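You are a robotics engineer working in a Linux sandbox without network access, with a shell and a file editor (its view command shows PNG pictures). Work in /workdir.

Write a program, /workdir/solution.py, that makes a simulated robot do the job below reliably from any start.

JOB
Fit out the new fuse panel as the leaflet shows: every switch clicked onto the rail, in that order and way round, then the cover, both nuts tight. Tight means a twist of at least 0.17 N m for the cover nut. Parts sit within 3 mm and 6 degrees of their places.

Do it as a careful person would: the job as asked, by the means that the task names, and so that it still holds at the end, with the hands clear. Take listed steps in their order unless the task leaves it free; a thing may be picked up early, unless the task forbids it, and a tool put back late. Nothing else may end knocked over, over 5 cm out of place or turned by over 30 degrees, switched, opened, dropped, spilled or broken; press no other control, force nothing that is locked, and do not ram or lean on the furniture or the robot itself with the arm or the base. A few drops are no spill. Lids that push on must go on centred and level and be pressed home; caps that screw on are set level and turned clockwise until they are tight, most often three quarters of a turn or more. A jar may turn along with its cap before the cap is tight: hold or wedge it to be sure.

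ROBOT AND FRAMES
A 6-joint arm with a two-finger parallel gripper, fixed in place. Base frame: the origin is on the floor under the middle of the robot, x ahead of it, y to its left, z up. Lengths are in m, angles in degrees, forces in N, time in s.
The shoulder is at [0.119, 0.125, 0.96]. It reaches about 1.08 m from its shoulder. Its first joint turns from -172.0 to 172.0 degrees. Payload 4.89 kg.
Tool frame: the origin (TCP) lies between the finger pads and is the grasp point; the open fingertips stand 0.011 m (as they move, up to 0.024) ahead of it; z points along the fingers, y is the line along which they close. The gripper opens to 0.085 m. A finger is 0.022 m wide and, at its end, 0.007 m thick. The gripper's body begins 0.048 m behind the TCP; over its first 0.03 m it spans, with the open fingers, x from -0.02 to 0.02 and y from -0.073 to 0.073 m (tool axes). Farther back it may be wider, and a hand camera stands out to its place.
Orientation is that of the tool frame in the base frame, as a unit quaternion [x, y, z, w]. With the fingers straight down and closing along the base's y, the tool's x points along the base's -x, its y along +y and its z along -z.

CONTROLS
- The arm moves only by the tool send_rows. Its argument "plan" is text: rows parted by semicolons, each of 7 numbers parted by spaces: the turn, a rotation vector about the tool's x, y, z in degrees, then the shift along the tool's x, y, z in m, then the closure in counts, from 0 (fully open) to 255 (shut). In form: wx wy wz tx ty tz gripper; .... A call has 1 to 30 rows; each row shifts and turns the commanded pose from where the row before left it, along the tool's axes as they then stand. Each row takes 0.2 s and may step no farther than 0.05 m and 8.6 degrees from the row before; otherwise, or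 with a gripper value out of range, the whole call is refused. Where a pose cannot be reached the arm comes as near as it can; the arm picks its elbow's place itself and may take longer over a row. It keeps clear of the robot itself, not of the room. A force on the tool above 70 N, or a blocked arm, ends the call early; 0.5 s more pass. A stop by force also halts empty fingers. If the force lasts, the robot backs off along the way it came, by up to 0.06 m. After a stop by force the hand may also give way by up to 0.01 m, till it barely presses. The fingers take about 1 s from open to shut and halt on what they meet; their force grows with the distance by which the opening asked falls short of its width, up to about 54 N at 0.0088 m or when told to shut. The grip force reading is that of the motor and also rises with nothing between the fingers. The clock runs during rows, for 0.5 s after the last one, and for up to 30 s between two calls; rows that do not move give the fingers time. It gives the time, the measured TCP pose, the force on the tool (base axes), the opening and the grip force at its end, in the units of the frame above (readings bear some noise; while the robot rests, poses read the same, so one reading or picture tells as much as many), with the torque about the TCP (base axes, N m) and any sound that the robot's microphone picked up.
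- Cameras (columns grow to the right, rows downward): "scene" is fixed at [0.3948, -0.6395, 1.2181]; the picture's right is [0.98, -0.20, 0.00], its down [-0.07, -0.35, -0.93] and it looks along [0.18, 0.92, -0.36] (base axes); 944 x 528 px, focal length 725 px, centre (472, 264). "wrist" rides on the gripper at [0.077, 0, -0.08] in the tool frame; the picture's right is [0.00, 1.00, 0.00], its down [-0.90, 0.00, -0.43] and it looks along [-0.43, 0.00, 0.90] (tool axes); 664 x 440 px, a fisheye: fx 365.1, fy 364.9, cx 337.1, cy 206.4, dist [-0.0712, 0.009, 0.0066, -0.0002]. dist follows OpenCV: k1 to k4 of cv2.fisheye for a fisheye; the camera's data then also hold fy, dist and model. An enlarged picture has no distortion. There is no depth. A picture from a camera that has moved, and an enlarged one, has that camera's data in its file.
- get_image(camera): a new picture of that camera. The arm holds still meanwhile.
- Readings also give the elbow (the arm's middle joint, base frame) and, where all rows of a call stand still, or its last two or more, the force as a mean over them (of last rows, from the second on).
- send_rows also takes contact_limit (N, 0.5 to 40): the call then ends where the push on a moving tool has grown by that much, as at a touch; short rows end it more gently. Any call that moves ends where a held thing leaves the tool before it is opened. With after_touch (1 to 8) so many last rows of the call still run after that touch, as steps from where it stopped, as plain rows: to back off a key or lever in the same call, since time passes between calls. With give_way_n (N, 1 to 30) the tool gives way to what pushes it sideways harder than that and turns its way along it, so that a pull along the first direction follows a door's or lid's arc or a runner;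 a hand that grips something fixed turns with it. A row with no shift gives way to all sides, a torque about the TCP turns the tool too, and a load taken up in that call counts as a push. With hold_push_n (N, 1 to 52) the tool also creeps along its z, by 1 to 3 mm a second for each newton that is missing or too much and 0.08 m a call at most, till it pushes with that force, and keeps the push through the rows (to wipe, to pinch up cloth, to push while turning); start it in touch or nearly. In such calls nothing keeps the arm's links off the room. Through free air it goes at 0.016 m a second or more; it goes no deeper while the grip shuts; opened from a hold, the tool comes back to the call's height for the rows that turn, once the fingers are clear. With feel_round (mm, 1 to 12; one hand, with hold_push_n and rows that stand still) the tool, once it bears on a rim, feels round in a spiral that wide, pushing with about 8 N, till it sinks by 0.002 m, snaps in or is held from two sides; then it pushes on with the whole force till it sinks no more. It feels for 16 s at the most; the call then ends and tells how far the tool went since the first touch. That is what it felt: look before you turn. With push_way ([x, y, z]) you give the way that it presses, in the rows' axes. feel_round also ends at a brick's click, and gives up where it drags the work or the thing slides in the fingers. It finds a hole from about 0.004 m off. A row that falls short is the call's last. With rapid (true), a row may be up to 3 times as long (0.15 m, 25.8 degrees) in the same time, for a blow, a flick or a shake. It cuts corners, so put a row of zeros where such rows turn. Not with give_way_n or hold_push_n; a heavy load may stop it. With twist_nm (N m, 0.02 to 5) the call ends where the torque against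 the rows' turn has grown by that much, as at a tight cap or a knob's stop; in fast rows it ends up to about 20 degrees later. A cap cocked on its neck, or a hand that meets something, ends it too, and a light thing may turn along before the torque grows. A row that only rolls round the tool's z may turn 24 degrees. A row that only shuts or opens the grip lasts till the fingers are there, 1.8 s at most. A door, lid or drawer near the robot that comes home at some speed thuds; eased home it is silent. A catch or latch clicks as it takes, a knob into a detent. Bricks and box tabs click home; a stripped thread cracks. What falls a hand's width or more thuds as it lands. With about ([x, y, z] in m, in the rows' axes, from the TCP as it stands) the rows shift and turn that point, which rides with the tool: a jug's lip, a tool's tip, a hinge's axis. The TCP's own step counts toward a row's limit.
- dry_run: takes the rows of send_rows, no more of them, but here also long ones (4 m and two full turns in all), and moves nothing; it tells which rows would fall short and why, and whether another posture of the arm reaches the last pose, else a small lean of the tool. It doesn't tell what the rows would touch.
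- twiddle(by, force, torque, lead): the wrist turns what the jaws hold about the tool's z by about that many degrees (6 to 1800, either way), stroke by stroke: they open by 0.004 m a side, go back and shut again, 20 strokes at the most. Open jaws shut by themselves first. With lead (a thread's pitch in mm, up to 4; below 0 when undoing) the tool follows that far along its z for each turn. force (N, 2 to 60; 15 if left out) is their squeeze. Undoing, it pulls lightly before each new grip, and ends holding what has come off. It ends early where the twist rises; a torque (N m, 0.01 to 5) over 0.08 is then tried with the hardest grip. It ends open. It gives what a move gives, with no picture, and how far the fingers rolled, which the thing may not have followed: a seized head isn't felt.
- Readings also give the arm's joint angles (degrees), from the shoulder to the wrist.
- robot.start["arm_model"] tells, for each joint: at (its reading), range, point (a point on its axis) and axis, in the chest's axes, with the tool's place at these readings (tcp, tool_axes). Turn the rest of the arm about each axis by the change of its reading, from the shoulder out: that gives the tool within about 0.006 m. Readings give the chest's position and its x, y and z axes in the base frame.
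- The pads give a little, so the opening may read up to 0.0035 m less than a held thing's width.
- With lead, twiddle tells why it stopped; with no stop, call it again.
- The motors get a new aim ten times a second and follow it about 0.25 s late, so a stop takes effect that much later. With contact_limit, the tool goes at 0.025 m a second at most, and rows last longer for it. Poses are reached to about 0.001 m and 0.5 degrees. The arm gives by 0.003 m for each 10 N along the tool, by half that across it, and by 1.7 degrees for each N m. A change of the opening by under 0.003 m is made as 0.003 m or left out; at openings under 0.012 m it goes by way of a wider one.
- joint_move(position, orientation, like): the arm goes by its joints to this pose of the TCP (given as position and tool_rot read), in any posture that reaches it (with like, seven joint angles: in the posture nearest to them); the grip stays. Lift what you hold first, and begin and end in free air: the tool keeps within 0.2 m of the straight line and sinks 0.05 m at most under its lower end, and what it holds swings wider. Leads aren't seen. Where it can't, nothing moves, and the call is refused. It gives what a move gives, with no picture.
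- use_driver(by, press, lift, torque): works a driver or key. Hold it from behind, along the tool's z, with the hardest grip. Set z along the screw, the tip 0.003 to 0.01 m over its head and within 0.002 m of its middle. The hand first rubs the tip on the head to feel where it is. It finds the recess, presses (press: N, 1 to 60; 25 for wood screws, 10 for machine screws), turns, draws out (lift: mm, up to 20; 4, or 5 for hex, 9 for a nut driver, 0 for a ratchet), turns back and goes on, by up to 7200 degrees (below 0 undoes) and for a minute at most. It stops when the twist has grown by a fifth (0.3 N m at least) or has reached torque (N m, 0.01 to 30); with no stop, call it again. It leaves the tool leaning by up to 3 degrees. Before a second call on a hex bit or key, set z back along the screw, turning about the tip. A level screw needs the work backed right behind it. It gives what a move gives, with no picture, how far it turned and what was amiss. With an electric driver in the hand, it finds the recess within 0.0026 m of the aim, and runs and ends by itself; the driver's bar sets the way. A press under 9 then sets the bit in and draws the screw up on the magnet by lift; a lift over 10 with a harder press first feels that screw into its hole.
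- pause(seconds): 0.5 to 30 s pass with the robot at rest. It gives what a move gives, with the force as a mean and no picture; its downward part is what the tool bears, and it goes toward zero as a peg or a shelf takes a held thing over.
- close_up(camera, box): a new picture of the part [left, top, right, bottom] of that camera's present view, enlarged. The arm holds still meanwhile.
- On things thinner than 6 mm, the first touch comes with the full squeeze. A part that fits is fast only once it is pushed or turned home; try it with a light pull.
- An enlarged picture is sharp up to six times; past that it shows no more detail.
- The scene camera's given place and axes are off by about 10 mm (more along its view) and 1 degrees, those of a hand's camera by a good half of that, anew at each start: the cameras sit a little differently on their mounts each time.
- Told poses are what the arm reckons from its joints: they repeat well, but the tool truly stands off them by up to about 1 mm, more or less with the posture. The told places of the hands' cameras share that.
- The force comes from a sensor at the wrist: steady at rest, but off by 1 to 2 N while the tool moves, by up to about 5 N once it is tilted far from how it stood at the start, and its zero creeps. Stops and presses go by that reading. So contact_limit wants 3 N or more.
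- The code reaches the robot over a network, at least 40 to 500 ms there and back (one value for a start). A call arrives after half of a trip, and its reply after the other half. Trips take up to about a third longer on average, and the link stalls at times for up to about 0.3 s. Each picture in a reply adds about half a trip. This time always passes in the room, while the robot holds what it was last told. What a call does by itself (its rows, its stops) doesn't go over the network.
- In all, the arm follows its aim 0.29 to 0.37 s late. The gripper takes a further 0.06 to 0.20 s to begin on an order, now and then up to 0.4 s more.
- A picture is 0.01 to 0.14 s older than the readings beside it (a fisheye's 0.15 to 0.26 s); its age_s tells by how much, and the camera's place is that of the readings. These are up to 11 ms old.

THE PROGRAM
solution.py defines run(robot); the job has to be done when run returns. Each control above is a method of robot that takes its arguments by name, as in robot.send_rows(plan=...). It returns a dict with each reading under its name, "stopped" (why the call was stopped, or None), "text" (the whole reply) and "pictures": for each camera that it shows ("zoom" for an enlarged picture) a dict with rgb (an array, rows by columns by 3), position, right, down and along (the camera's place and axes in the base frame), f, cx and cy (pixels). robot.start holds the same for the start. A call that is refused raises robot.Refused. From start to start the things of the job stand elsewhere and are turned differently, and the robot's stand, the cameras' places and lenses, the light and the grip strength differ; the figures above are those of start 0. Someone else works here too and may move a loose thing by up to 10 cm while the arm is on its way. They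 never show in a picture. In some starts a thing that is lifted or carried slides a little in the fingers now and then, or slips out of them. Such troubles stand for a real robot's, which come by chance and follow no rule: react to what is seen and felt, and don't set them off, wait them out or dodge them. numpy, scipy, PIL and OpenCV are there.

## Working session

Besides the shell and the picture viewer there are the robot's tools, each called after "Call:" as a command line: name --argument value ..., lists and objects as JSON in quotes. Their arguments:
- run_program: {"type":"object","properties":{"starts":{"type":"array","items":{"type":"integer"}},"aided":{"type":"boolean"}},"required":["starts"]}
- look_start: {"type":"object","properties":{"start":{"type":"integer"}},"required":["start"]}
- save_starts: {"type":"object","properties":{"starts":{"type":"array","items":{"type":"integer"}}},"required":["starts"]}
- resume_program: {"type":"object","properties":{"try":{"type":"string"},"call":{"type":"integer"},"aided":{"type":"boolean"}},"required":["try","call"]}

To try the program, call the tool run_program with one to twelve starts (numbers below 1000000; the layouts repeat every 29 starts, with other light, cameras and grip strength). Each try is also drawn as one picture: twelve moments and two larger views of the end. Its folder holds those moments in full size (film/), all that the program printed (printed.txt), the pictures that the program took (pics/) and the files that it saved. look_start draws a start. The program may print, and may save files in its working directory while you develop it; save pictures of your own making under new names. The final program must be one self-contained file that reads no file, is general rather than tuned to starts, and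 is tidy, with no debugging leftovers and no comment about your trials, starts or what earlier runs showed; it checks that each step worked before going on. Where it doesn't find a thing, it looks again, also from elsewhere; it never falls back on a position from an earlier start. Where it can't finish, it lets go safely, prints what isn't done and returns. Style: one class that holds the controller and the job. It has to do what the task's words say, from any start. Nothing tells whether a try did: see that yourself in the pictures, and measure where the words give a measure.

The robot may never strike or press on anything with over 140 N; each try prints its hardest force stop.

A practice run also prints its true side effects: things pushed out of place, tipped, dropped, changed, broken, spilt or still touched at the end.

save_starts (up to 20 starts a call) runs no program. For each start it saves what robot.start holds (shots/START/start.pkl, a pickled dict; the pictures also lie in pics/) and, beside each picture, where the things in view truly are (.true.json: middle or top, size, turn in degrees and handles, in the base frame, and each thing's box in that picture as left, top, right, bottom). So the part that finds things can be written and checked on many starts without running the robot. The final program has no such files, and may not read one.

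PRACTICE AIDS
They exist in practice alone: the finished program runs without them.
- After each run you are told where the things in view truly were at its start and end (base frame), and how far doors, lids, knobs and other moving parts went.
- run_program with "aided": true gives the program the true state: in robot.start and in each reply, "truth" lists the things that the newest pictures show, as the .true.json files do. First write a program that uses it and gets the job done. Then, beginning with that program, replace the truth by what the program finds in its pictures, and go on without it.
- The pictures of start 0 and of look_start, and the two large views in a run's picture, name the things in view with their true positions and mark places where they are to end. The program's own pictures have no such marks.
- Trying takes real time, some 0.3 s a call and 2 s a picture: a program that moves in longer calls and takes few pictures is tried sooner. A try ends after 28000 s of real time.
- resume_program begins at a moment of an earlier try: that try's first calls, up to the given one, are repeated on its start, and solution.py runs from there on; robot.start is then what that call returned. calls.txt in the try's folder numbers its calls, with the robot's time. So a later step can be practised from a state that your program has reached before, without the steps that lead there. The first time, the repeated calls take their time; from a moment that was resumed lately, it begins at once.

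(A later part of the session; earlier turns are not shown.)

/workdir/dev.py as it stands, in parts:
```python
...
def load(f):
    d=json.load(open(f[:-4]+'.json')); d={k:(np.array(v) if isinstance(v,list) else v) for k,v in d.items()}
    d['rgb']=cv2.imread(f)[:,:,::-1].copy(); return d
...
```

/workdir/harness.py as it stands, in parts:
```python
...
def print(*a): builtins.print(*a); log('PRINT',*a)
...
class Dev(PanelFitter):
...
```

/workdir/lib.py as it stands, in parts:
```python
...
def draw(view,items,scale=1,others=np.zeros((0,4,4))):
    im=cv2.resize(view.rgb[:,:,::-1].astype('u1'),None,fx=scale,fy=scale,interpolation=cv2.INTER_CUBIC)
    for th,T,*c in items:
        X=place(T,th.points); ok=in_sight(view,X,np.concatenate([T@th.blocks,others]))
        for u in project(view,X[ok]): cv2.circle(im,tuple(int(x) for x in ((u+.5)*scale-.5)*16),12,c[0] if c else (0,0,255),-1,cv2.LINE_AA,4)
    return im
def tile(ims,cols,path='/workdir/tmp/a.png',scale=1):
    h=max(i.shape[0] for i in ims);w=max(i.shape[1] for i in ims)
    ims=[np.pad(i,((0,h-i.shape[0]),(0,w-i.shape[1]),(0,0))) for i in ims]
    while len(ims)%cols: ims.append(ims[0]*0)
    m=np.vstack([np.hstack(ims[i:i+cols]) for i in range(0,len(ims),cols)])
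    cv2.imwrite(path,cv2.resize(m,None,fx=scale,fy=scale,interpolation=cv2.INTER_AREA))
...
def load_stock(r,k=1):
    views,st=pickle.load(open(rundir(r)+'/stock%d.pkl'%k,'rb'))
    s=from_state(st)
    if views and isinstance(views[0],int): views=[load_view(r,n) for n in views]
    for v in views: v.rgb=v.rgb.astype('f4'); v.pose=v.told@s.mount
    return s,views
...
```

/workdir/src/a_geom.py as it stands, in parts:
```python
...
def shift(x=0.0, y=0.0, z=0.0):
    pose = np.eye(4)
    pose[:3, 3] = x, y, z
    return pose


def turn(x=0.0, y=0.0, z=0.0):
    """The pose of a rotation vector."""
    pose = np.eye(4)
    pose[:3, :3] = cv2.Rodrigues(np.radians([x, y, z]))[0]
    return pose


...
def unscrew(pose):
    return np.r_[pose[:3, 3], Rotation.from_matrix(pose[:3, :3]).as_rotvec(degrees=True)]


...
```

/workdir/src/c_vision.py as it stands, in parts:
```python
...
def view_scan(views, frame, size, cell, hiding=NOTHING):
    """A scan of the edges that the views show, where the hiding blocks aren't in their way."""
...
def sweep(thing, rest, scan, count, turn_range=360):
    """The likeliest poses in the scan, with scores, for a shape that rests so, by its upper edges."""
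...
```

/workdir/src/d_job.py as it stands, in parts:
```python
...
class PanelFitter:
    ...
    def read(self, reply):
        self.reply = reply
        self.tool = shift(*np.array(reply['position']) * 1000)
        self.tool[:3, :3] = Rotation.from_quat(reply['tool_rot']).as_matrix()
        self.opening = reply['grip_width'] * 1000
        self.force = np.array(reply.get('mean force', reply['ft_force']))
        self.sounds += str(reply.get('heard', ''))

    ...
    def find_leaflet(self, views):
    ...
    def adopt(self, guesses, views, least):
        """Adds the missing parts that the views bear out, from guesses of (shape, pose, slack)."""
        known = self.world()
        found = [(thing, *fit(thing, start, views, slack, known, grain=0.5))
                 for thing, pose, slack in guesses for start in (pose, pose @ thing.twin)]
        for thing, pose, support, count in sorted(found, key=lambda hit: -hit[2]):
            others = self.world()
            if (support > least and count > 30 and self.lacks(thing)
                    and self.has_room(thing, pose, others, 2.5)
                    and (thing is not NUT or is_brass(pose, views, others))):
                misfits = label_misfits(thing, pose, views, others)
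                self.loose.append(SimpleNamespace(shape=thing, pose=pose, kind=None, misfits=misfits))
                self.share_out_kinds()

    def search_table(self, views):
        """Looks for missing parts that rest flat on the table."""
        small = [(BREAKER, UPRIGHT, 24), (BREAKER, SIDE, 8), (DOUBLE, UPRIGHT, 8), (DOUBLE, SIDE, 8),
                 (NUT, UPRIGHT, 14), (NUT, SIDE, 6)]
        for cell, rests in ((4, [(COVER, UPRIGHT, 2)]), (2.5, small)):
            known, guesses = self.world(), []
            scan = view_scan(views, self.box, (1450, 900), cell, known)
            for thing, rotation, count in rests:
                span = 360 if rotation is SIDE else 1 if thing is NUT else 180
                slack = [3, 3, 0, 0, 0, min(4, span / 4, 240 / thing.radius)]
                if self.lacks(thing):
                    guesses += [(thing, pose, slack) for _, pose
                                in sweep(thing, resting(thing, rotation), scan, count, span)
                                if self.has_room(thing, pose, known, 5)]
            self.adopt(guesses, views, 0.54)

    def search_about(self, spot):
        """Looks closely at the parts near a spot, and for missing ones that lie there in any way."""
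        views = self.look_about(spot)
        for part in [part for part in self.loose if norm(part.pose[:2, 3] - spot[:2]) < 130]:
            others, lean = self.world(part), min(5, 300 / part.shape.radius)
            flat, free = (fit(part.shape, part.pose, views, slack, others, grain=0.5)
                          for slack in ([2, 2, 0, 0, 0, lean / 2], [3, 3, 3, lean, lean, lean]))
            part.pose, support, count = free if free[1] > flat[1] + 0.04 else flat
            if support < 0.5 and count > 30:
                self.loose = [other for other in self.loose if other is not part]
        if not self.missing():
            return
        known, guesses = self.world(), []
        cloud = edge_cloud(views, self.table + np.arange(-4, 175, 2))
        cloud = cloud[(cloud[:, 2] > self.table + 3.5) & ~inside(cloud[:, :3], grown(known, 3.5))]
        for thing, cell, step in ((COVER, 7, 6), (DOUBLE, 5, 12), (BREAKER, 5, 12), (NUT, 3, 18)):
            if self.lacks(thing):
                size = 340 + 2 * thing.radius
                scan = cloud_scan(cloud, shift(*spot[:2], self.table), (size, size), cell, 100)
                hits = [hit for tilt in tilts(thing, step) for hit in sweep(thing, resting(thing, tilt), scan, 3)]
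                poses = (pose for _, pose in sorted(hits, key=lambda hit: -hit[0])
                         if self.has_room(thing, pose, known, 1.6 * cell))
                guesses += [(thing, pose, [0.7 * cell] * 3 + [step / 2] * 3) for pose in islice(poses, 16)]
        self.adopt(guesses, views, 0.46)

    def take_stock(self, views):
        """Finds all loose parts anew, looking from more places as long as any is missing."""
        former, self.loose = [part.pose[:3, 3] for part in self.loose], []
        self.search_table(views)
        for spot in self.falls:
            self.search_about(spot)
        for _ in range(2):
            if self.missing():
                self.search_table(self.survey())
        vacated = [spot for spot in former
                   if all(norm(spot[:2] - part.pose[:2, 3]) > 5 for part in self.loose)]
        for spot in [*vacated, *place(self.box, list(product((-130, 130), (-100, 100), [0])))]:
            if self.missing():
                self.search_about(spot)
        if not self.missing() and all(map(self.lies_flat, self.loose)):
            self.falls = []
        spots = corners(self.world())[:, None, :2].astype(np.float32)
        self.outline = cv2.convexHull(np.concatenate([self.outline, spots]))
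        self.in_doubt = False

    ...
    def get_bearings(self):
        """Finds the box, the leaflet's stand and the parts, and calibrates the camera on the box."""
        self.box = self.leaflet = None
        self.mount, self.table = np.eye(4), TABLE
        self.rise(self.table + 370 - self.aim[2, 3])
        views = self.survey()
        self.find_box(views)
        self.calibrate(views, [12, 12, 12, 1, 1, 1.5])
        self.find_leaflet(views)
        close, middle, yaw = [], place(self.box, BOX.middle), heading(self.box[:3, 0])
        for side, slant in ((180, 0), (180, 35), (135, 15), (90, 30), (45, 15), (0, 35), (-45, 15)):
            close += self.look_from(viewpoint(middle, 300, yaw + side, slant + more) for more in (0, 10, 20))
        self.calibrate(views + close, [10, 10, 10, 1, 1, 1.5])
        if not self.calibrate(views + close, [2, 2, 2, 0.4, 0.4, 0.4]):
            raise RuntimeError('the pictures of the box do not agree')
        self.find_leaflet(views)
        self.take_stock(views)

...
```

View /workdir/tmp/a.png

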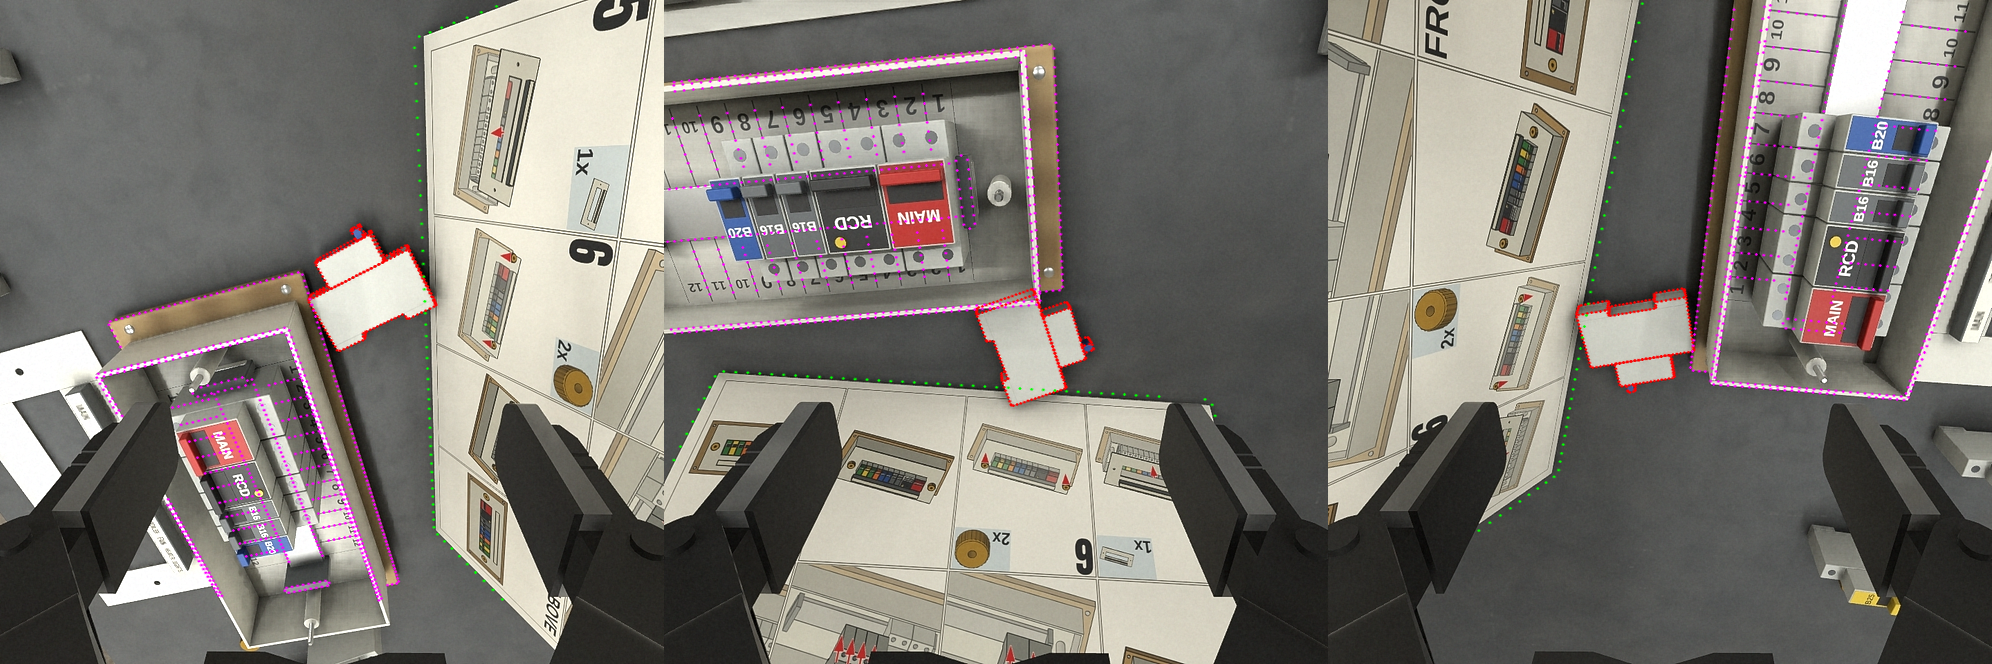

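```bash
cd /workdir && cat > tmp/t3.py <<'E'
exec(open('/workdir/lib.py').read())
for r in ('31_11','31_10','31_8','29_5','29_6'):
  for k in range(1,8):
    try: s,views=load_stock(r,k)
    except Exception as e: break
    q=fit(LEAFLET,s.leaflet,views,[6,6,0,0,0,2],s.box@BOX.blocks,s.leaflet,0.5); old=s.leaflet
    t=time.time(); s.find_leaflet(views)
    print(r,k,round(q[1],2),q[2],unscrew(inv(old)@q[0]),unscrew(inv(old)@s.leaflet),'%.1f'%(time.time()-t))
E
python3 tmp/t3.py; grep -l leaflet shots/11/pics/*.true.json | head -2; python3 -c "
import json,glob
for f in glob.glob('/workdir/shots/11/**/*.true.json',recursive=True):
    d=json.load(open(f))
    for t in (d if isinstance(d,list) else d.get('things',d)):
        if 'leaf' in str(t): print(t)
"
```

```text
31_11 1 0.88 259 [-0.2   0.19 -0.   -0.   -0.   -0.1 ] [ 0.  0.  0. -0. -0.  0.] 0.5
31_11 2 0.92 296 [ 0.02  0.1  -0.   -0.   -0.   -0.11] [ 0.01  0.14  0.   -0.   -0.   -0.05] 0.5
31_11 3 0.92 255 [ 0.03  0.15 -0.   -0.    0.   -0.08] [ 0.1   0.29  0.    0.    0.   -0.05] 0.5
31_11 4 0.88 257 [-0.46  3.84 -0.    0.   -0.   -0.6 ] [-0.4   3.72  0.    0.    0.   -0.56] 0.5
31_11 5 0.88 258 [-0.5   3.87 -0.    0.    0.   -0.58] [-0.38  3.84  0.    0.    0.   -0.52] 0.5
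31_11 6 0.88 259 [-0.43  3.91 -0.    0.    0.   -0.6 ] [-0.26  3.78  0.    0.    0.   -0.51] 0.5
31_11 7 0.88 257 [-0.21  3.87 -0.   -0.   -0.   -0.61] [-0.1   3.88  0.    0.    0.   -0.55] 0.5
31_10 1 0.85 256 [ 0.23  0.05 -0.   -0.   -0.    0.03] [ 0.  0.  0. -0. -0.  0.] 0.5
31_10 2 0.87 308 [ 0.07  0.01 -0.   -0.    0.    0.04] [ 0.07 -0.06  0.    0.    0.    0.03] 0.5
31_10 3 0.87 269 [ 0.19  0.   -0.   -0.    0.    0.03] [ 0.19 -0.01  0.    0.    0.    0.04] 0.5
31_10 4 0.84 265 [ 0.39 -0.02 -0.   -0.   -0.    0.05] [ 0.08 -0.05  0.    0.    0.   -0.01] 0.5
31_10 5 0.9 307 [ 0.23 -0.07 -0.   -0.   -0.    0.03] [ 0.21 -0.12  0.    0.   -0.    0.03] 0.6
31_10 6 0.86 265 [ 0.06 -0.1  -0.   -0.    0.    0.06] [ 0.04 -0.14  0.    0.    0.    0.07] 0.5
31_10 7 0.85 265 [ 0.03  0.1  -0.   -0.   -0.    0.02] [-0.09  0.04  0.    0.    0.    0.02] 0.5
31_8 1 0.86 294 [-0.15  0.3  -0.   -0.    0.   -0.07] [-0.  0.  0.  0. -0.  0.] 0.5
31_8 2 0.84 373 [-0.28  0.55 -0.   -0.    0.   -0.09] [-0.31  0.31  0.   -0.    0.   -0.09] 0.6
31_8 3 0.86 340 [-0.36  0.29 -0.   -0.    0.   -0.11] [-0.29  0.16  0.   -0.    0.   -0.06] 0.6
31_8 4 0.85 306 [-0.4   0.27 -0.   -0.    0.   -0.05] [-0.2  -0.08 -0.   -0.    0.    0.02] 0.6
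31_8 5 0.83 372 [-0.31  0.54 -0.    0.    0.   -0.11] [-0.34  0.33  0.   -0.    0.   -0.12] 0.6
31_8 6 0.86 339 [-0.37  0.3  -0.   -0.    0.   -0.12] [-0.32  0.17  0.   -0.   -0.   -0.08] 0.6
31_8 7 0.86 340 [-0.29  0.28 -0.   -0.   -0.   -0.13] [-0.32  0.19  0.   -0.   -0.   -0.12] 0.6
29_5 1 0.93 211 [ 0.06 -0.03 -0.   -0.   -0.    0.04] [ 0.  0.  0.  0. -0.  0.] 0.5
29_6 1 0.85 321 [ 0.2   0.3  -0.    0.   -0.   -0.01] [0. 0. 0. 0. 0. 0.] 0.6
29_6 2 0.84 364 [ 0.43  0.27  0.    0.   -0.   -0.01] [ 0.39  0.11  0.    0.   -0.   -0.  ] 0.6Traceback (most recent call last):
  File "/workdir/tmp/t3.py", line 7, in <module>
    t=time.time(); s.find_leaflet(views)
                   ~~~~~~~~~~~~~~^^^^^^^
  File "/workdir/src/d_job.py", line 222, in find_leaflet
    raise RuntimeError('the leaflet was not found')
RuntimeError: the leaflet was not found
```

```bash
cd /workdir && ls runs/029_start6/stock*; grep -nE "^(STEP|PRINT|STOCK)" runs/029_start6/log.txt | cut -c1-160 | tail -22; cat > tmp/t3.py <<'E'
exec(open('/workdir/lib.py').read())
s,views=load_stock('29_6',3); print(len(views))
q=fit(LEAFLET,s.leaflet,views,[6,6,0,0,0,2],s.box@BOX.blocks,s.leaflet,0.5); print(q[1:],unscrew(inv(s.leaflet)@q[0]))
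box=s.box@BOX.blocks
scan = view_scan(views, s.box @ shift(y=220), (1300, 900), 4, box)
for sc,pose in sweep(LEAFLET, turn(z=-30), scan, 4, 60):
    f=fit(LEAFLET, pose, views, [25, 6, 0, 0, 0, 2], box, pose, 2); print(sc,unscrew(inv(s.leaflet)@pose),f[1:],unscrew(inv(s.leaflet)@f[0]))
print(unscrew(inv(s.box)@s.leaflet))
tile([draw(v,[(LEAFLET,s.leaflet,(0,255,0))]) for v in views],5,scale=.5)
E
python3 tmp/t3.py
```

```text
runs/029_start6/stock1.pkl
runs/029_start6/stock2.pkl
runs/029_start6/stock3.pkl
7:STOCK 14.1s mount [ 2.4   1.55  4.93 -0.07  0.16  0.18] box [581.24 367.1  739.96] missing []
8:STEP #34 switch 1 (red)
86:STEP #79 switch 2 (black)
180:STEP #127 switch 3 (grey)
231:STEP #151 switch 4 (grey)
280:STEP #176 switch 5 (blue)
325:STEP #197 switch 6 (blue)
371:STEP #221 switch 7 (orange)
418:STEP #246 switch 8 (green)
466:STEP #271 switch 9 (yellow)
513:STEP #296 switch 10 (green)
560:STEP #321 the cover
600:STEP #342 starting the left nut
639:STEP #365 tightening the left nut
755:STEP #478 starting the right nut
771:PRINT starting the right nut: the nut part slipped out of the fingers
781:STOCK 25.7s mount [ 2.4   1.55  4.93 -0.07  0.16  0.18] box [581.24 367.1  739.96] missing []
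796:PRINT starting the right nut: the nut part is not where it was
806:STOCK 23.4s mount [ 2.4   1.55  4.93 -0.07  0.16  0.18] box [581.24 367.1  739.96] missing []
842:STEP #571 tightening the right nut
958:STEP #684 withdrawing
960:PRINT The panel is fitted out.
0
(0.0, 0) [0. 0. 0. 0. 0. 0.]
0.0 [-690.76 -462.96    0.     -0.      0.    -22.56] (0.0, 0) [-690.76 -462.96    0.     -0.      0.    -22.56]
0.0 [-690.76 -462.96    0.     -0.      0.    -22.56] (0.0, 0) [-690.76 -462.96    0.     -0.      0.    -22.56]
0.0 [-690.76 -462.96    0.     -0.      0.    -22.56] (0.0, 0) [-690.76 -462.96    0.     -0.      0.    -22.56]
0.0 [-690.76 -462.96    0.     -0.      0.    -22.56] (0.0, 0) [-690.76 -462.96    0.     -0.      0.    -22.56]
[ 94.88 139.63  -0.     0.    -0.    -7.44]Traceback (most recent call last):
  File "/workdir/tmp/t3.py", line 9, in <module>
    tile([draw(v,[(LEAFLET,s.leaflet,(0,255,0))]) for v in views],5,scale=.5)
    ~~~~^^^^^^^^^^^^^^^^^^^^^^^^^^^^^^^^^^^^^^^^^^^^^^^^^^^^^^^^^^^^^^^^^^^^^
  File "<string>", line 18, in tile
ValueError: max() iterable argument is empty
```

View /workdir/tmp/a.png

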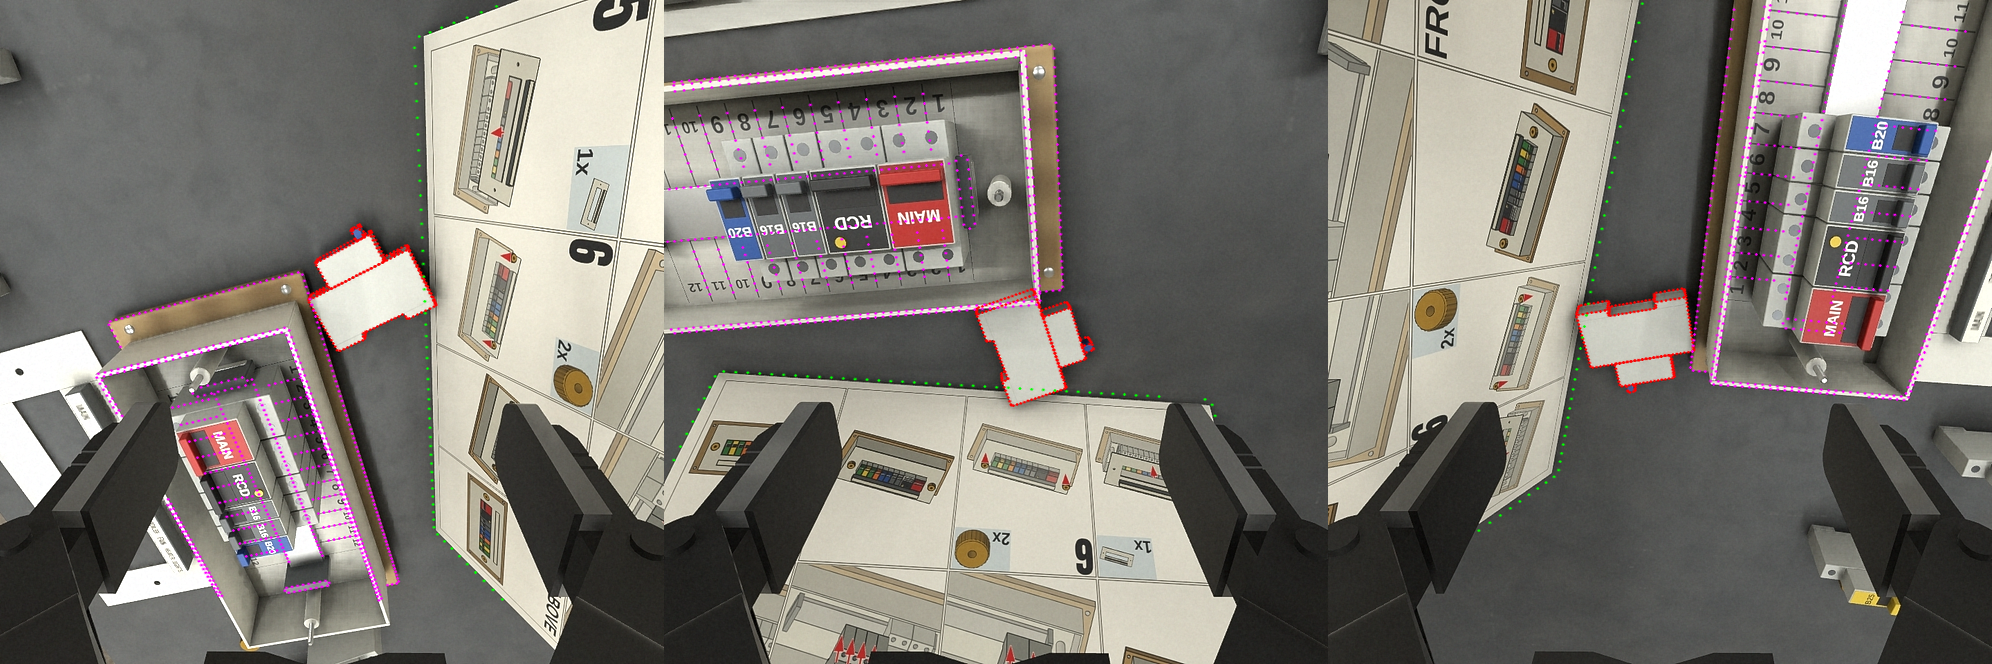

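```bash
cd /workdir && sed -n 782,808p runs/029_start6/log.txt | cut -c1-220; for d in runs/029* runs/03*; do python3 - $d <<'E'
import sys,pickle,glob
exec(open('/workdir/lib.py').read())
print(sys.argv[1],[len(pickle.load(open(f,'rb'))[0]) for f in sorted(glob.glob(sys.argv[1]+'/stock*.pkl'))])
E
done
```

```text
REACH #525 nut
  #526 t1162 2  [369.2 -37.1 250. ] lag [ 0.3 -0.4  0.4] [-0.03 -0.3   0.06] F [-0.   0.6 -0.7] w32.5    
  #528 t1171 33  [330.  -65.5  90.5] lag [0.1 0.2 0.8] [-0.02 -0.26  0.03] F [ 0.2  0.9 -0.1] w32.5    
CONFIRM #528 nut
      fit nut sup 0.84 n 71 [-0.15 -0.16 -0.06  0.   -0.   -0.  ]
   inspect True nut nut {'nut': 0.0} print 2 3
GRASP #529 nut
  #530 t1173 3  [330.  -65.5  61.5] lag [ 0.1  0.5 -0.2] [-0.02 -0.26  0.03] F [ 0.3  0.9 -0.1] w32.5    
  #531 t1176 5 {'contact_limit': 6} [330.1 -65.6  29.9] lag [0.3 0.3 0.2] [-0.02 -0.26  0.03] F [0.1 0.6 0. ] w32.5    
CONFIRM #531 nut
      fit nut sup 0.10 n 70 [ 1.08 -0.41  0.02 -0.   -0.   -0.  ]
LET_GO #532 33
  #533 t1178 2  [330.1 -65.6  30.1] lag [0.3 0.3 0.4] [-0.02 -0.26  0.03] F [ 0.2  0.7 -0. ] w32.5    
  #534 t1181 6  [329.8 -65.6  89.6] lag [ 0.   0.3 -0.1] [-0.02 -0.26  0.03] F [ 0.2  0.7 -0.7] w32.8    
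PRINT starting the right nut: the nut part is not where it was
RECOVER #534
  #535 t1183 5  [330.  -65.8 130. ] lag [0.1 0.2 0.3] [-0.02 -0.26  0.03] F [ 0.   0.6 -0.6] w32.5    
  #536 t1185 2  [330.  -65.8 129.9] lag [0.1 0.2 0.2] [-0.02 -0.26  0.03] F [ 0.1  0.7 -0.7] w85.3    
   adopt 0s []
   adopt 0s []
   adopt 0s []
  #537 t1187 2  [330.  -65.8 129.9] lag [0. 0. 0.] [-0.   -0.03  0.  ] F [ 0.   0.7 -0.7] w85.3    
ABOUT #551 7 [330. -66.   0.]
   adopt 3s [('nut', [281.0, -39.0, 0.0])]
STOCK 23.4s mount [ 2.4   1.55  4.93 -0.07  0.16  0.18] box [581.24 367.1  739.96] missing []
REACH #551 nut
  #552 t1223 2  [385.5 -44.6 249.5] lag [ 0.6 -0.4 -0.1] [-0.27  0.09 -0.13] F [ 0.3  0.5 -0.7] w33.3    
runs/029_start5 [9]
runs/029_start6 [9, 9, 0]
runs/029_start8 [9, 9, 0, 9, 0, 9, 0, 9]
runs/030_start10 [9, 9, 9, 9, 9, 9, 9, 9]
runs/030_start11 [9, 9, 9, 9, 9, 9, 9, 9]
runs/030_start8 [9, 9, 9, 9, 9, 9, 9, 9, 9, 9, 9, 9, 9]
runs/031_start10 [9, 9, 9, 9, 9, 9, 9, 9, 9]
runs/031_start11 [9, 9, 9, 9, 9, 9, 9, 9, 9, 9]
runs/031_start8 [9, 8, 9, 9, 9, 9, 9, 9, 9, 9, 8, 9]
```

```bash
cd /workdir && python3 - <<'E'
p='src/d_job.py'; s=open(p).read()
s=s.replace('''        former, self.loose = [part.pose[:3, 3] for part in self.loose], []
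        self.search_table(views)
''','''        self.find_leaflet(views)
        former, self.loose = [part.pose[:3, 3] for part in self.loose], []
        self.search_table(views)
''')
s=s.replace('''            raise RuntimeError('the pictures of the box do not agree')
        self.find_leaflet(views)
''','''            raise RuntimeError('the pictures of the box do not agree')
''')
s=s.replace('''                self.loose.append(SimpleNamespace(shape=thing, pose=pose, kind=None, misfits=misfits))
''','''                self.loose.append(SimpleNamespace(shape=thing, pose=pose, kind=None, misfits=misfits,
                                                  sure=support > 0.6))
''')
s=s.replace('''            self.adopt(guesses, views, 0.54)
''','''            self.adopt(guesses, views, 0.54)
        for part in [part for part in self.loose if not part.sure]:
            self.search_about(part.pose[:3, 3])
''')
s=s.replace('''            if support < 0.5 and count > 30:
                self.loose = [other for other in self.loose if other is not part]
''','''            part.sure = support > 0.5 or (part.sure and count < 30)
            if not part.sure:
                self.loose = [other for other in self.loose if other is not part]
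''')
open(p,'w').write(s)
E
cat > solution.py <<'E'
exec(open('/workdir/harness.py').read())
def run(robot):
    Dev(robot).run()
E
```

```text
(no output)
```

Call:
run_program --starts '[12,14,15,16,17,18]'

```text
start 12: the program ran to its end; ended at 2219 s after 1119 calls; force stops 0; side effects: none; picture: runs/032_start12/film.png
truly, at the start (base frame, m): fuse panel cover middle [0.539, 0.313, 0.749], turned -44.0 degrees; main switch middle [0.893, 0.291, 0.758], turned -20.0 degrees; earth trip switch middle [0.24, 0.567, 0.758], turned -90.0 degrees; grey breaker middle [0.48, 0.617, 0.779], turned -56.0 degrees; grey breaker middle [0.99, 0.135, 0.779], turned -48.0 degrees; blue breaker middle [0.765, 0.164, 0.779], turned -51.0 degrees; blue breaker middle [0.585, 0.68, 0.779], turned -65.0 degrees; orange breaker middle [0.703, 0.083, 0.779], turned -78.0 degrees; green breaker middle [0.428, 0.497, 0.779], turned -69.0 degrees; yellow breaker middle [0.369, 0.602, 0.779], turned -35.0 degrees; green breaker middle [0.929, 0.177, 0.779], turned -19.0 degrees; cover nut middle [0.499, 0.562, 0.747], turned 85.0 degrees; cover nut middle [0.792, 0.003, 0.747], turned 126.0 degrees
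truly, at the end (base frame, m): fuse panel cover middle [0.686, 0.404, 0.815], turned -45.0 degrees; main switch middle [0.622, 0.467, 0.796], turned -45.0 degrees; earth trip switch middle [0.647, 0.442, 0.796], turned -45.0 degrees; grey breaker middle [0.667, 0.422, 0.796], turned -45.0 degrees; grey breaker middle [0.679, 0.409, 0.796], turned -45.0 degrees; blue breaker middle [0.692, 0.397, 0.796], turned -45.0 degrees; blue breaker middle [0.705, 0.384, 0.796], turned -45.0 degrees; orange breaker middle [0.718, 0.371, 0.796], turned -45.0 degrees; green breaker middle [0.731, 0.358, 0.796], turned -45.0 degrees; yellow breaker middle [0.744, 0.345, 0.796], turned -45.0 degrees; green breaker middle [0.757, 0.332, 0.796], turned -45.0 degrees; cover nut middle [0.59, 0.499, 0.816], turned -33.0 degrees; cover nut middle [0.92, 0.069, 0.752], turned -92.0 degrees
switch 2 (black): the black part is not where it was
switch 4 (grey): the grey part slipped out of the fingers
switch 4 (grey): the grey part is not where it was
switch 4 (grey): the grey part has shifted in the fingers
switch 9 (yellow): the yellow part has shifted in the fingers
switch 9 (yellow): the yellow part slipped out of the fingers
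switch 10 (green): the green part slipped out of the fingers
starting the right nut: the nut part slipped out of the fingers
starting the right nut: no nut part is in sight and within reach
starting the right nut: no nut part is in sight and within reach
starting the right nut: no nut part is in sight and within reach
starting the right nut: no nut part is in sight and within reach
starting the right nut: no nut part is in sight and within reach
starting the right nut: no nut part is in sight and within reach
starting the right nut: no nut part is in sight and within reach
Not done: starting the right nut, tightening the right nut

start 14: the program ran to its end; ended at 1569 s after 801 calls; force stops 0; side effects: none; picture: runs/032_start14/film.png
truly, at the start (base frame, m): fuse panel cover middle [0.473, 0.273, 0.749], turned -47.0 degrees; main switch middle [0.845, 0.296, 0.779], turned -24.0 degrees; earth trip switch middle [0.783, 0.387, 0.779], turned -142.0 degrees; grey breaker middle [0.418, 0.589, 0.779], turned -46.0 degrees; grey breaker middle [0.933, 0.235, 0.779], turned -10.0 degrees; blue breaker middle [0.709, 0.145, 0.779], turned -42.0 degrees; blue breaker middle [0.53, 0.659, 0.779], turned -18.0 degrees; orange breaker middle [0.762, 0.074, 0.779], turned -68.0 degrees; green breaker middle [0.389, 0.462, 0.779], turned -29.0 degrees; yellow breaker middle [0.257, 0.522, 0.779], turned -22.0 degrees; green breaker middle [0.831, 0.183, 0.779], turned -49.0 degrees; cover nut middle [0.225, 0.578, 0.747], turned -98.0 degrees; cover nut middle [0.709, 0.215, 0.747], turned 114.0 degrees
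truly, at the end (base frame, m): fuse panel cover middle [0.615, 0.404, 0.815], turned -45.0 degrees; main switch middle [0.551, 0.467, 0.796], turned -45.0 degrees; earth trip switch middle [0.577, 0.442, 0.796], turned -45.0 degrees; grey breaker middle [0.596, 0.422, 0.796], turned -45.0 degrees; grey breaker middle [0.609, 0.409, 0.796], turned -45.0 degrees; blue breaker middle [0.622, 0.397, 0.796], turned -45.0 degrees; blue breaker middle [0.634, 0.384, 0.796], turned -45.0 degrees; orange breaker middle [0.647, 0.371, 0.796], turned -45.0 degrees; green breaker middle [0.686, 0.332, 0.796], turned -45.0 degrees; yellow breaker middle [0.673, 0.345, 0.796], turned -45.0 degrees; green breaker middle [0.66, 0.358, 0.796], turned -45.0 degrees; cover nut middle [0.52, 0.499, 0.816], turned 145.0 degrees; cover nut middle [0.711, 0.308, 0.816], turned 153.0 degrees; fuse panel leaflet middle [0.837, 0.562, 0.873], turned -41.0 degrees
switch 4 (grey): the grey part slipped out of the fingers
switch 4 (grey): the leaflet was not found
switch 4 (grey): the grey part slipped out of the fingers
switch 8 (green): the green part slipped out of the fingers
switch 8 (green): the leaflet was not found
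The panel is fitted out.

start 15: the program ran to its end; ended at 1260 s after 699 calls; force stops 0; side effects: none; picture: runs/032_start15/film.png
truly, at the start (base frame, m): fuse panel cover middle [0.549, 0.347, 0.749], turned -47.0 degrees; main switch middle [0.775, 0.118, 0.758], turned -36.0 degrees; earth trip switch middle [0.535, 0.758, 0.758], turned -144.0 degrees; grey breaker middle [0.38, 0.653, 0.779], turned -22.0 degrees; grey breaker middle [0.859, 0.374, 0.779], turned -19.0 degrees; blue breaker middle [0.687, 0.223, 0.779], turned -44.0 degrees; blue breaker middle [0.432, 0.823, 0.779], turned -41.0 degrees; orange breaker middle [0.707, 0.172, 0.779], turned -48.0 degrees; green breaker middle [0.457, 0.647, 0.779], turned -35.0 degrees; yellow breaker middle [0.3, 0.665, 0.779], turned -67.0 degrees; green breaker middle [0.817, 0.25, 0.779], turned -32.0 degrees; cover nut middle [0.402, 0.492, 0.747], turned 126.0 degrees; cover nut middle [0.711, 0.073, 0.747], turned -73.0 degrees
truly, at the end (base frame, m): fuse panel cover middle [0.651, 0.51, 0.815], turned -45.0 degrees; main switch middle [0.586, 0.573, 0.796], turned -45.0 degrees; earth trip switch middle [0.612, 0.548, 0.796], turned -45.0 degrees; grey breaker middle [0.631, 0.528, 0.796], turned -45.0 degrees; grey breaker middle [0.644, 0.516, 0.796], turned -45.0 degrees; blue breaker middle [0.657, 0.503, 0.796], turned -45.0 degrees; blue breaker middle [0.67, 0.49, 0.796], turned -45.0 degrees; orange breaker middle [0.683, 0.477, 0.796], turned -45.0 degrees; green breaker middle [0.721, 0.438, 0.796], turned -45.0 degrees; yellow breaker middle [0.708, 0.451, 0.796], turned -45.0 degrees; green breaker middle [0.696, 0.464, 0.796], turned -45.0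 degrees; cover nut middle [0.555, 0.605, 0.816], turned -39.0 degrees; cover nut middle [0.746, 0.414, 0.816], turned 151.0 degrees; fuse panel leaflet middle [0.885, 0.598, 0.873], turned -44.0 degrees
the cover: the cover part slipped out of the fingers
The panel is fitted out.

start 16: the program ran to its end; ended at 1294 s after 724 calls; force stops 0; side effects: none; picture: runs/032_start16/film.png
truly, at the start (base frame, m): fuse panel cover middle [0.468, 0.16, 0.749], turned -47.0 degrees; main switch middle [0.659, -0.133, 0.758], turned -150.0 degrees; earth trip switch middle [0.341, 0.67, 0.758], turned 61.0 degrees; grey breaker middle [0.386, 0.435, 0.779], turned -72.0 degrees; grey breaker middle [0.861, -0.003, 0.779], turned -59.0 degrees; blue breaker middle [0.698, 0.001, 0.779], turned -64.0 degrees; blue breaker middle [0.416, 0.597, 0.779], turned -59.0 degrees; orange breaker middle [0.612, 0.025, 0.779], turned -58.0 degrees; green breaker middle [0.301, 0.267, 0.779], turned -48.0 degrees; yellow breaker middle [0.288, 0.398, 0.779], turned -9.0 degrees; green breaker middle [0.778, 0.072, 0.779], turned -36.0 degrees; cover nut middle [0.505, 0.427, 0.747], turned 32.0 degrees; cover nut middle [0.794, -0.149, 0.747], turned 85.0 degrees
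truly, at the end (base frame, m): fuse panel cover middle [0.616, 0.261, 0.815], turned -45.0 degrees; main switch middle [0.551, 0.326, 0.796], turned -45.0 degrees; earth trip switch middle [0.577, 0.3, 0.796], turned -45.0 degrees; grey breaker middle [0.596, 0.281, 0.796], turned -45.0 degrees; grey breaker middle [0.609, 0.268, 0.796], turned -45.0 degrees; blue breaker middle [0.622, 0.255, 0.796], turned -45.0 degrees; blue breaker middle [0.634, 0.242, 0.796], turned -45.0 degrees; orange breaker middle [0.647, 0.229, 0.796], turned -45.0 degrees; green breaker middle [0.686, 0.191, 0.796], turned -45.0 degrees; yellow breaker middle [0.673, 0.204, 0.796], turned -45.0 degrees; green breaker middle [0.66, 0.217, 0.796], turned -45.0 degrees; cover nut middle [0.711, 0.166, 0.816], turned -124.0 degrees; cover nut middle [0.52, 0.357, 0.816], turned -58.0 degrees; fuse panel leaflet middle [0.751, 0.512, 0.873], turned -55.0 degrees
switch 10 (green): the green part has shifted in the fingers
The panel is fitted out.

start 17: the program ran to its end; ended at 2015 s after 971 calls; force stops 0; side effects: none; picture: runs/032_start17/film.png
truly, at the start (base frame, m): fuse panel cover middle [0.527, 0.325, 0.749], turned -44.0 degrees; main switch middle [0.943, 0.293, 0.758], turned 54.0 degrees; earth trip switch middle [0.31, 0.755, 0.758], turned -42.0 degrees; grey breaker middle [0.396, 0.581, 0.779], turned -19.0 degrees; grey breaker middle [0.804, 0.267, 0.779], turned -44.0 degrees; blue breaker middle [0.658, 0.145, 0.779], turned -46.0 degrees; blue breaker middle [0.548, 0.651, 0.779], turned -49.0 degrees; orange breaker middle [0.759, 0.142, 0.779], turned -23.0 degrees; green breaker middle [0.432, 0.515, 0.779], turned -51.0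 degrees; yellow breaker middle [0.317, 0.486, 0.779], turned -33.0 degrees; green breaker middle [0.843, 0.152, 0.779], turned -44.0 degrees; cover nut middle [0.832, 0.037, 0.747], turned -135.0 degrees
truly, at the end (base frame, m): 
switch 3 (grey): the grey part slipped out of the fingers
switch 3 (grey): the leaflet was not found
switch 4 (grey): the grey part slipped out of the fingers
switch 4 (grey): the grey part slipped out of the fingers
switch 4 (grey): the leaflet was not found
switch 4 (grey): the grey part slipped out of the fingers
starting the right nut: the nut part slipped out of the fingers
starting the right nut: no nut part is in sight and within reach
starting the right nut: no nut part is in sight and within reach
starting the right nut: no nut part is in sight and within reach
starting the right nut: no nut part is in sight and within reach
starting the right nut: no nut part is in sight and within reach
starting the right nut: no nut part is in sight and within reach
starting the right nut: no nut part is in sight and within reach
Not done: starting the right nut, tightening the right nut

start 18: the program ran to its end; ended at 1193 s after 616 calls; force stops 0; side effects: none; picture: runs/032_start18/film.png
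truly, at the start (base frame, m): fuse panel cover middle [0.485, 0.196, 0.749], turned -50.0 degrees; main switch middle [0.996, 0.001, 0.758], turned -109.0 degrees; earth trip switch middle [0.477, 0.492, 0.758], turned 166.0 degrees; grey breaker middle [0.345, 0.398, 0.779], turned -73.0 degrees; grey breaker middle [0.811, -0.051, 0.779], turned -34.0 degrees; blue breaker middle [0.687, 0.001, 0.779], turned -24.0 degrees; blue breaker middle [0.389, 0.557, 0.779], turned -42.0 degrees; orange breaker middle [0.676, 0.087, 0.779], turned -78.0 degrees; green breaker middle [0.367, 0.343, 0.779], turned -45.0 degrees; yellow breaker middle [0.329, 0.555, 0.779], turned -39.0 degrees; green breaker middle [0.911, 0.153, 0.779], turned -46.0 degrees; cover nut middle [0.451, 0.662, 0.747], turned 125.0 degrees; cover nut middle [0.762, 0.073, 0.747], turned -89.0 degrees
truly, at the end (base frame, m): fuse panel cover middle [0.65, 0.298, 0.815], turned -45.0 degrees; main switch middle [0.586, 0.361, 0.796], turned -45.0 degrees; earth trip switch middle [0.612, 0.336, 0.796], turned -45.0 degrees; grey breaker middle [0.631, 0.316, 0.796], turned -45.0 degrees; grey breaker middle [0.644, 0.303, 0.796], turned -45.0 degrees; blue breaker middle [0.67, 0.278, 0.796], turned -45.0 degrees; blue breaker middle [0.657, 0.291, 0.796], turned -45.0 degrees; orange breaker middle [0.683, 0.265, 0.796], turned -45.0 degrees; green breaker middle [0.696, 0.252, 0.796], turned -45.0 degrees; yellow breaker middle [0.708, 0.239, 0.796], turned -45.0 degrees; green breaker middle [0.721, 0.226, 0.796], turned -45.0 degrees; cover nut middle [0.555, 0.392, 0.816], turned -16.0 degrees; cover nut middle [0.746, 0.202, 0.816], turned 118.0 degrees; fuse panel leaflet middle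 [0.801, 0.481, 0.873], turned -47.0 degrees
The panel is fitted out.
```

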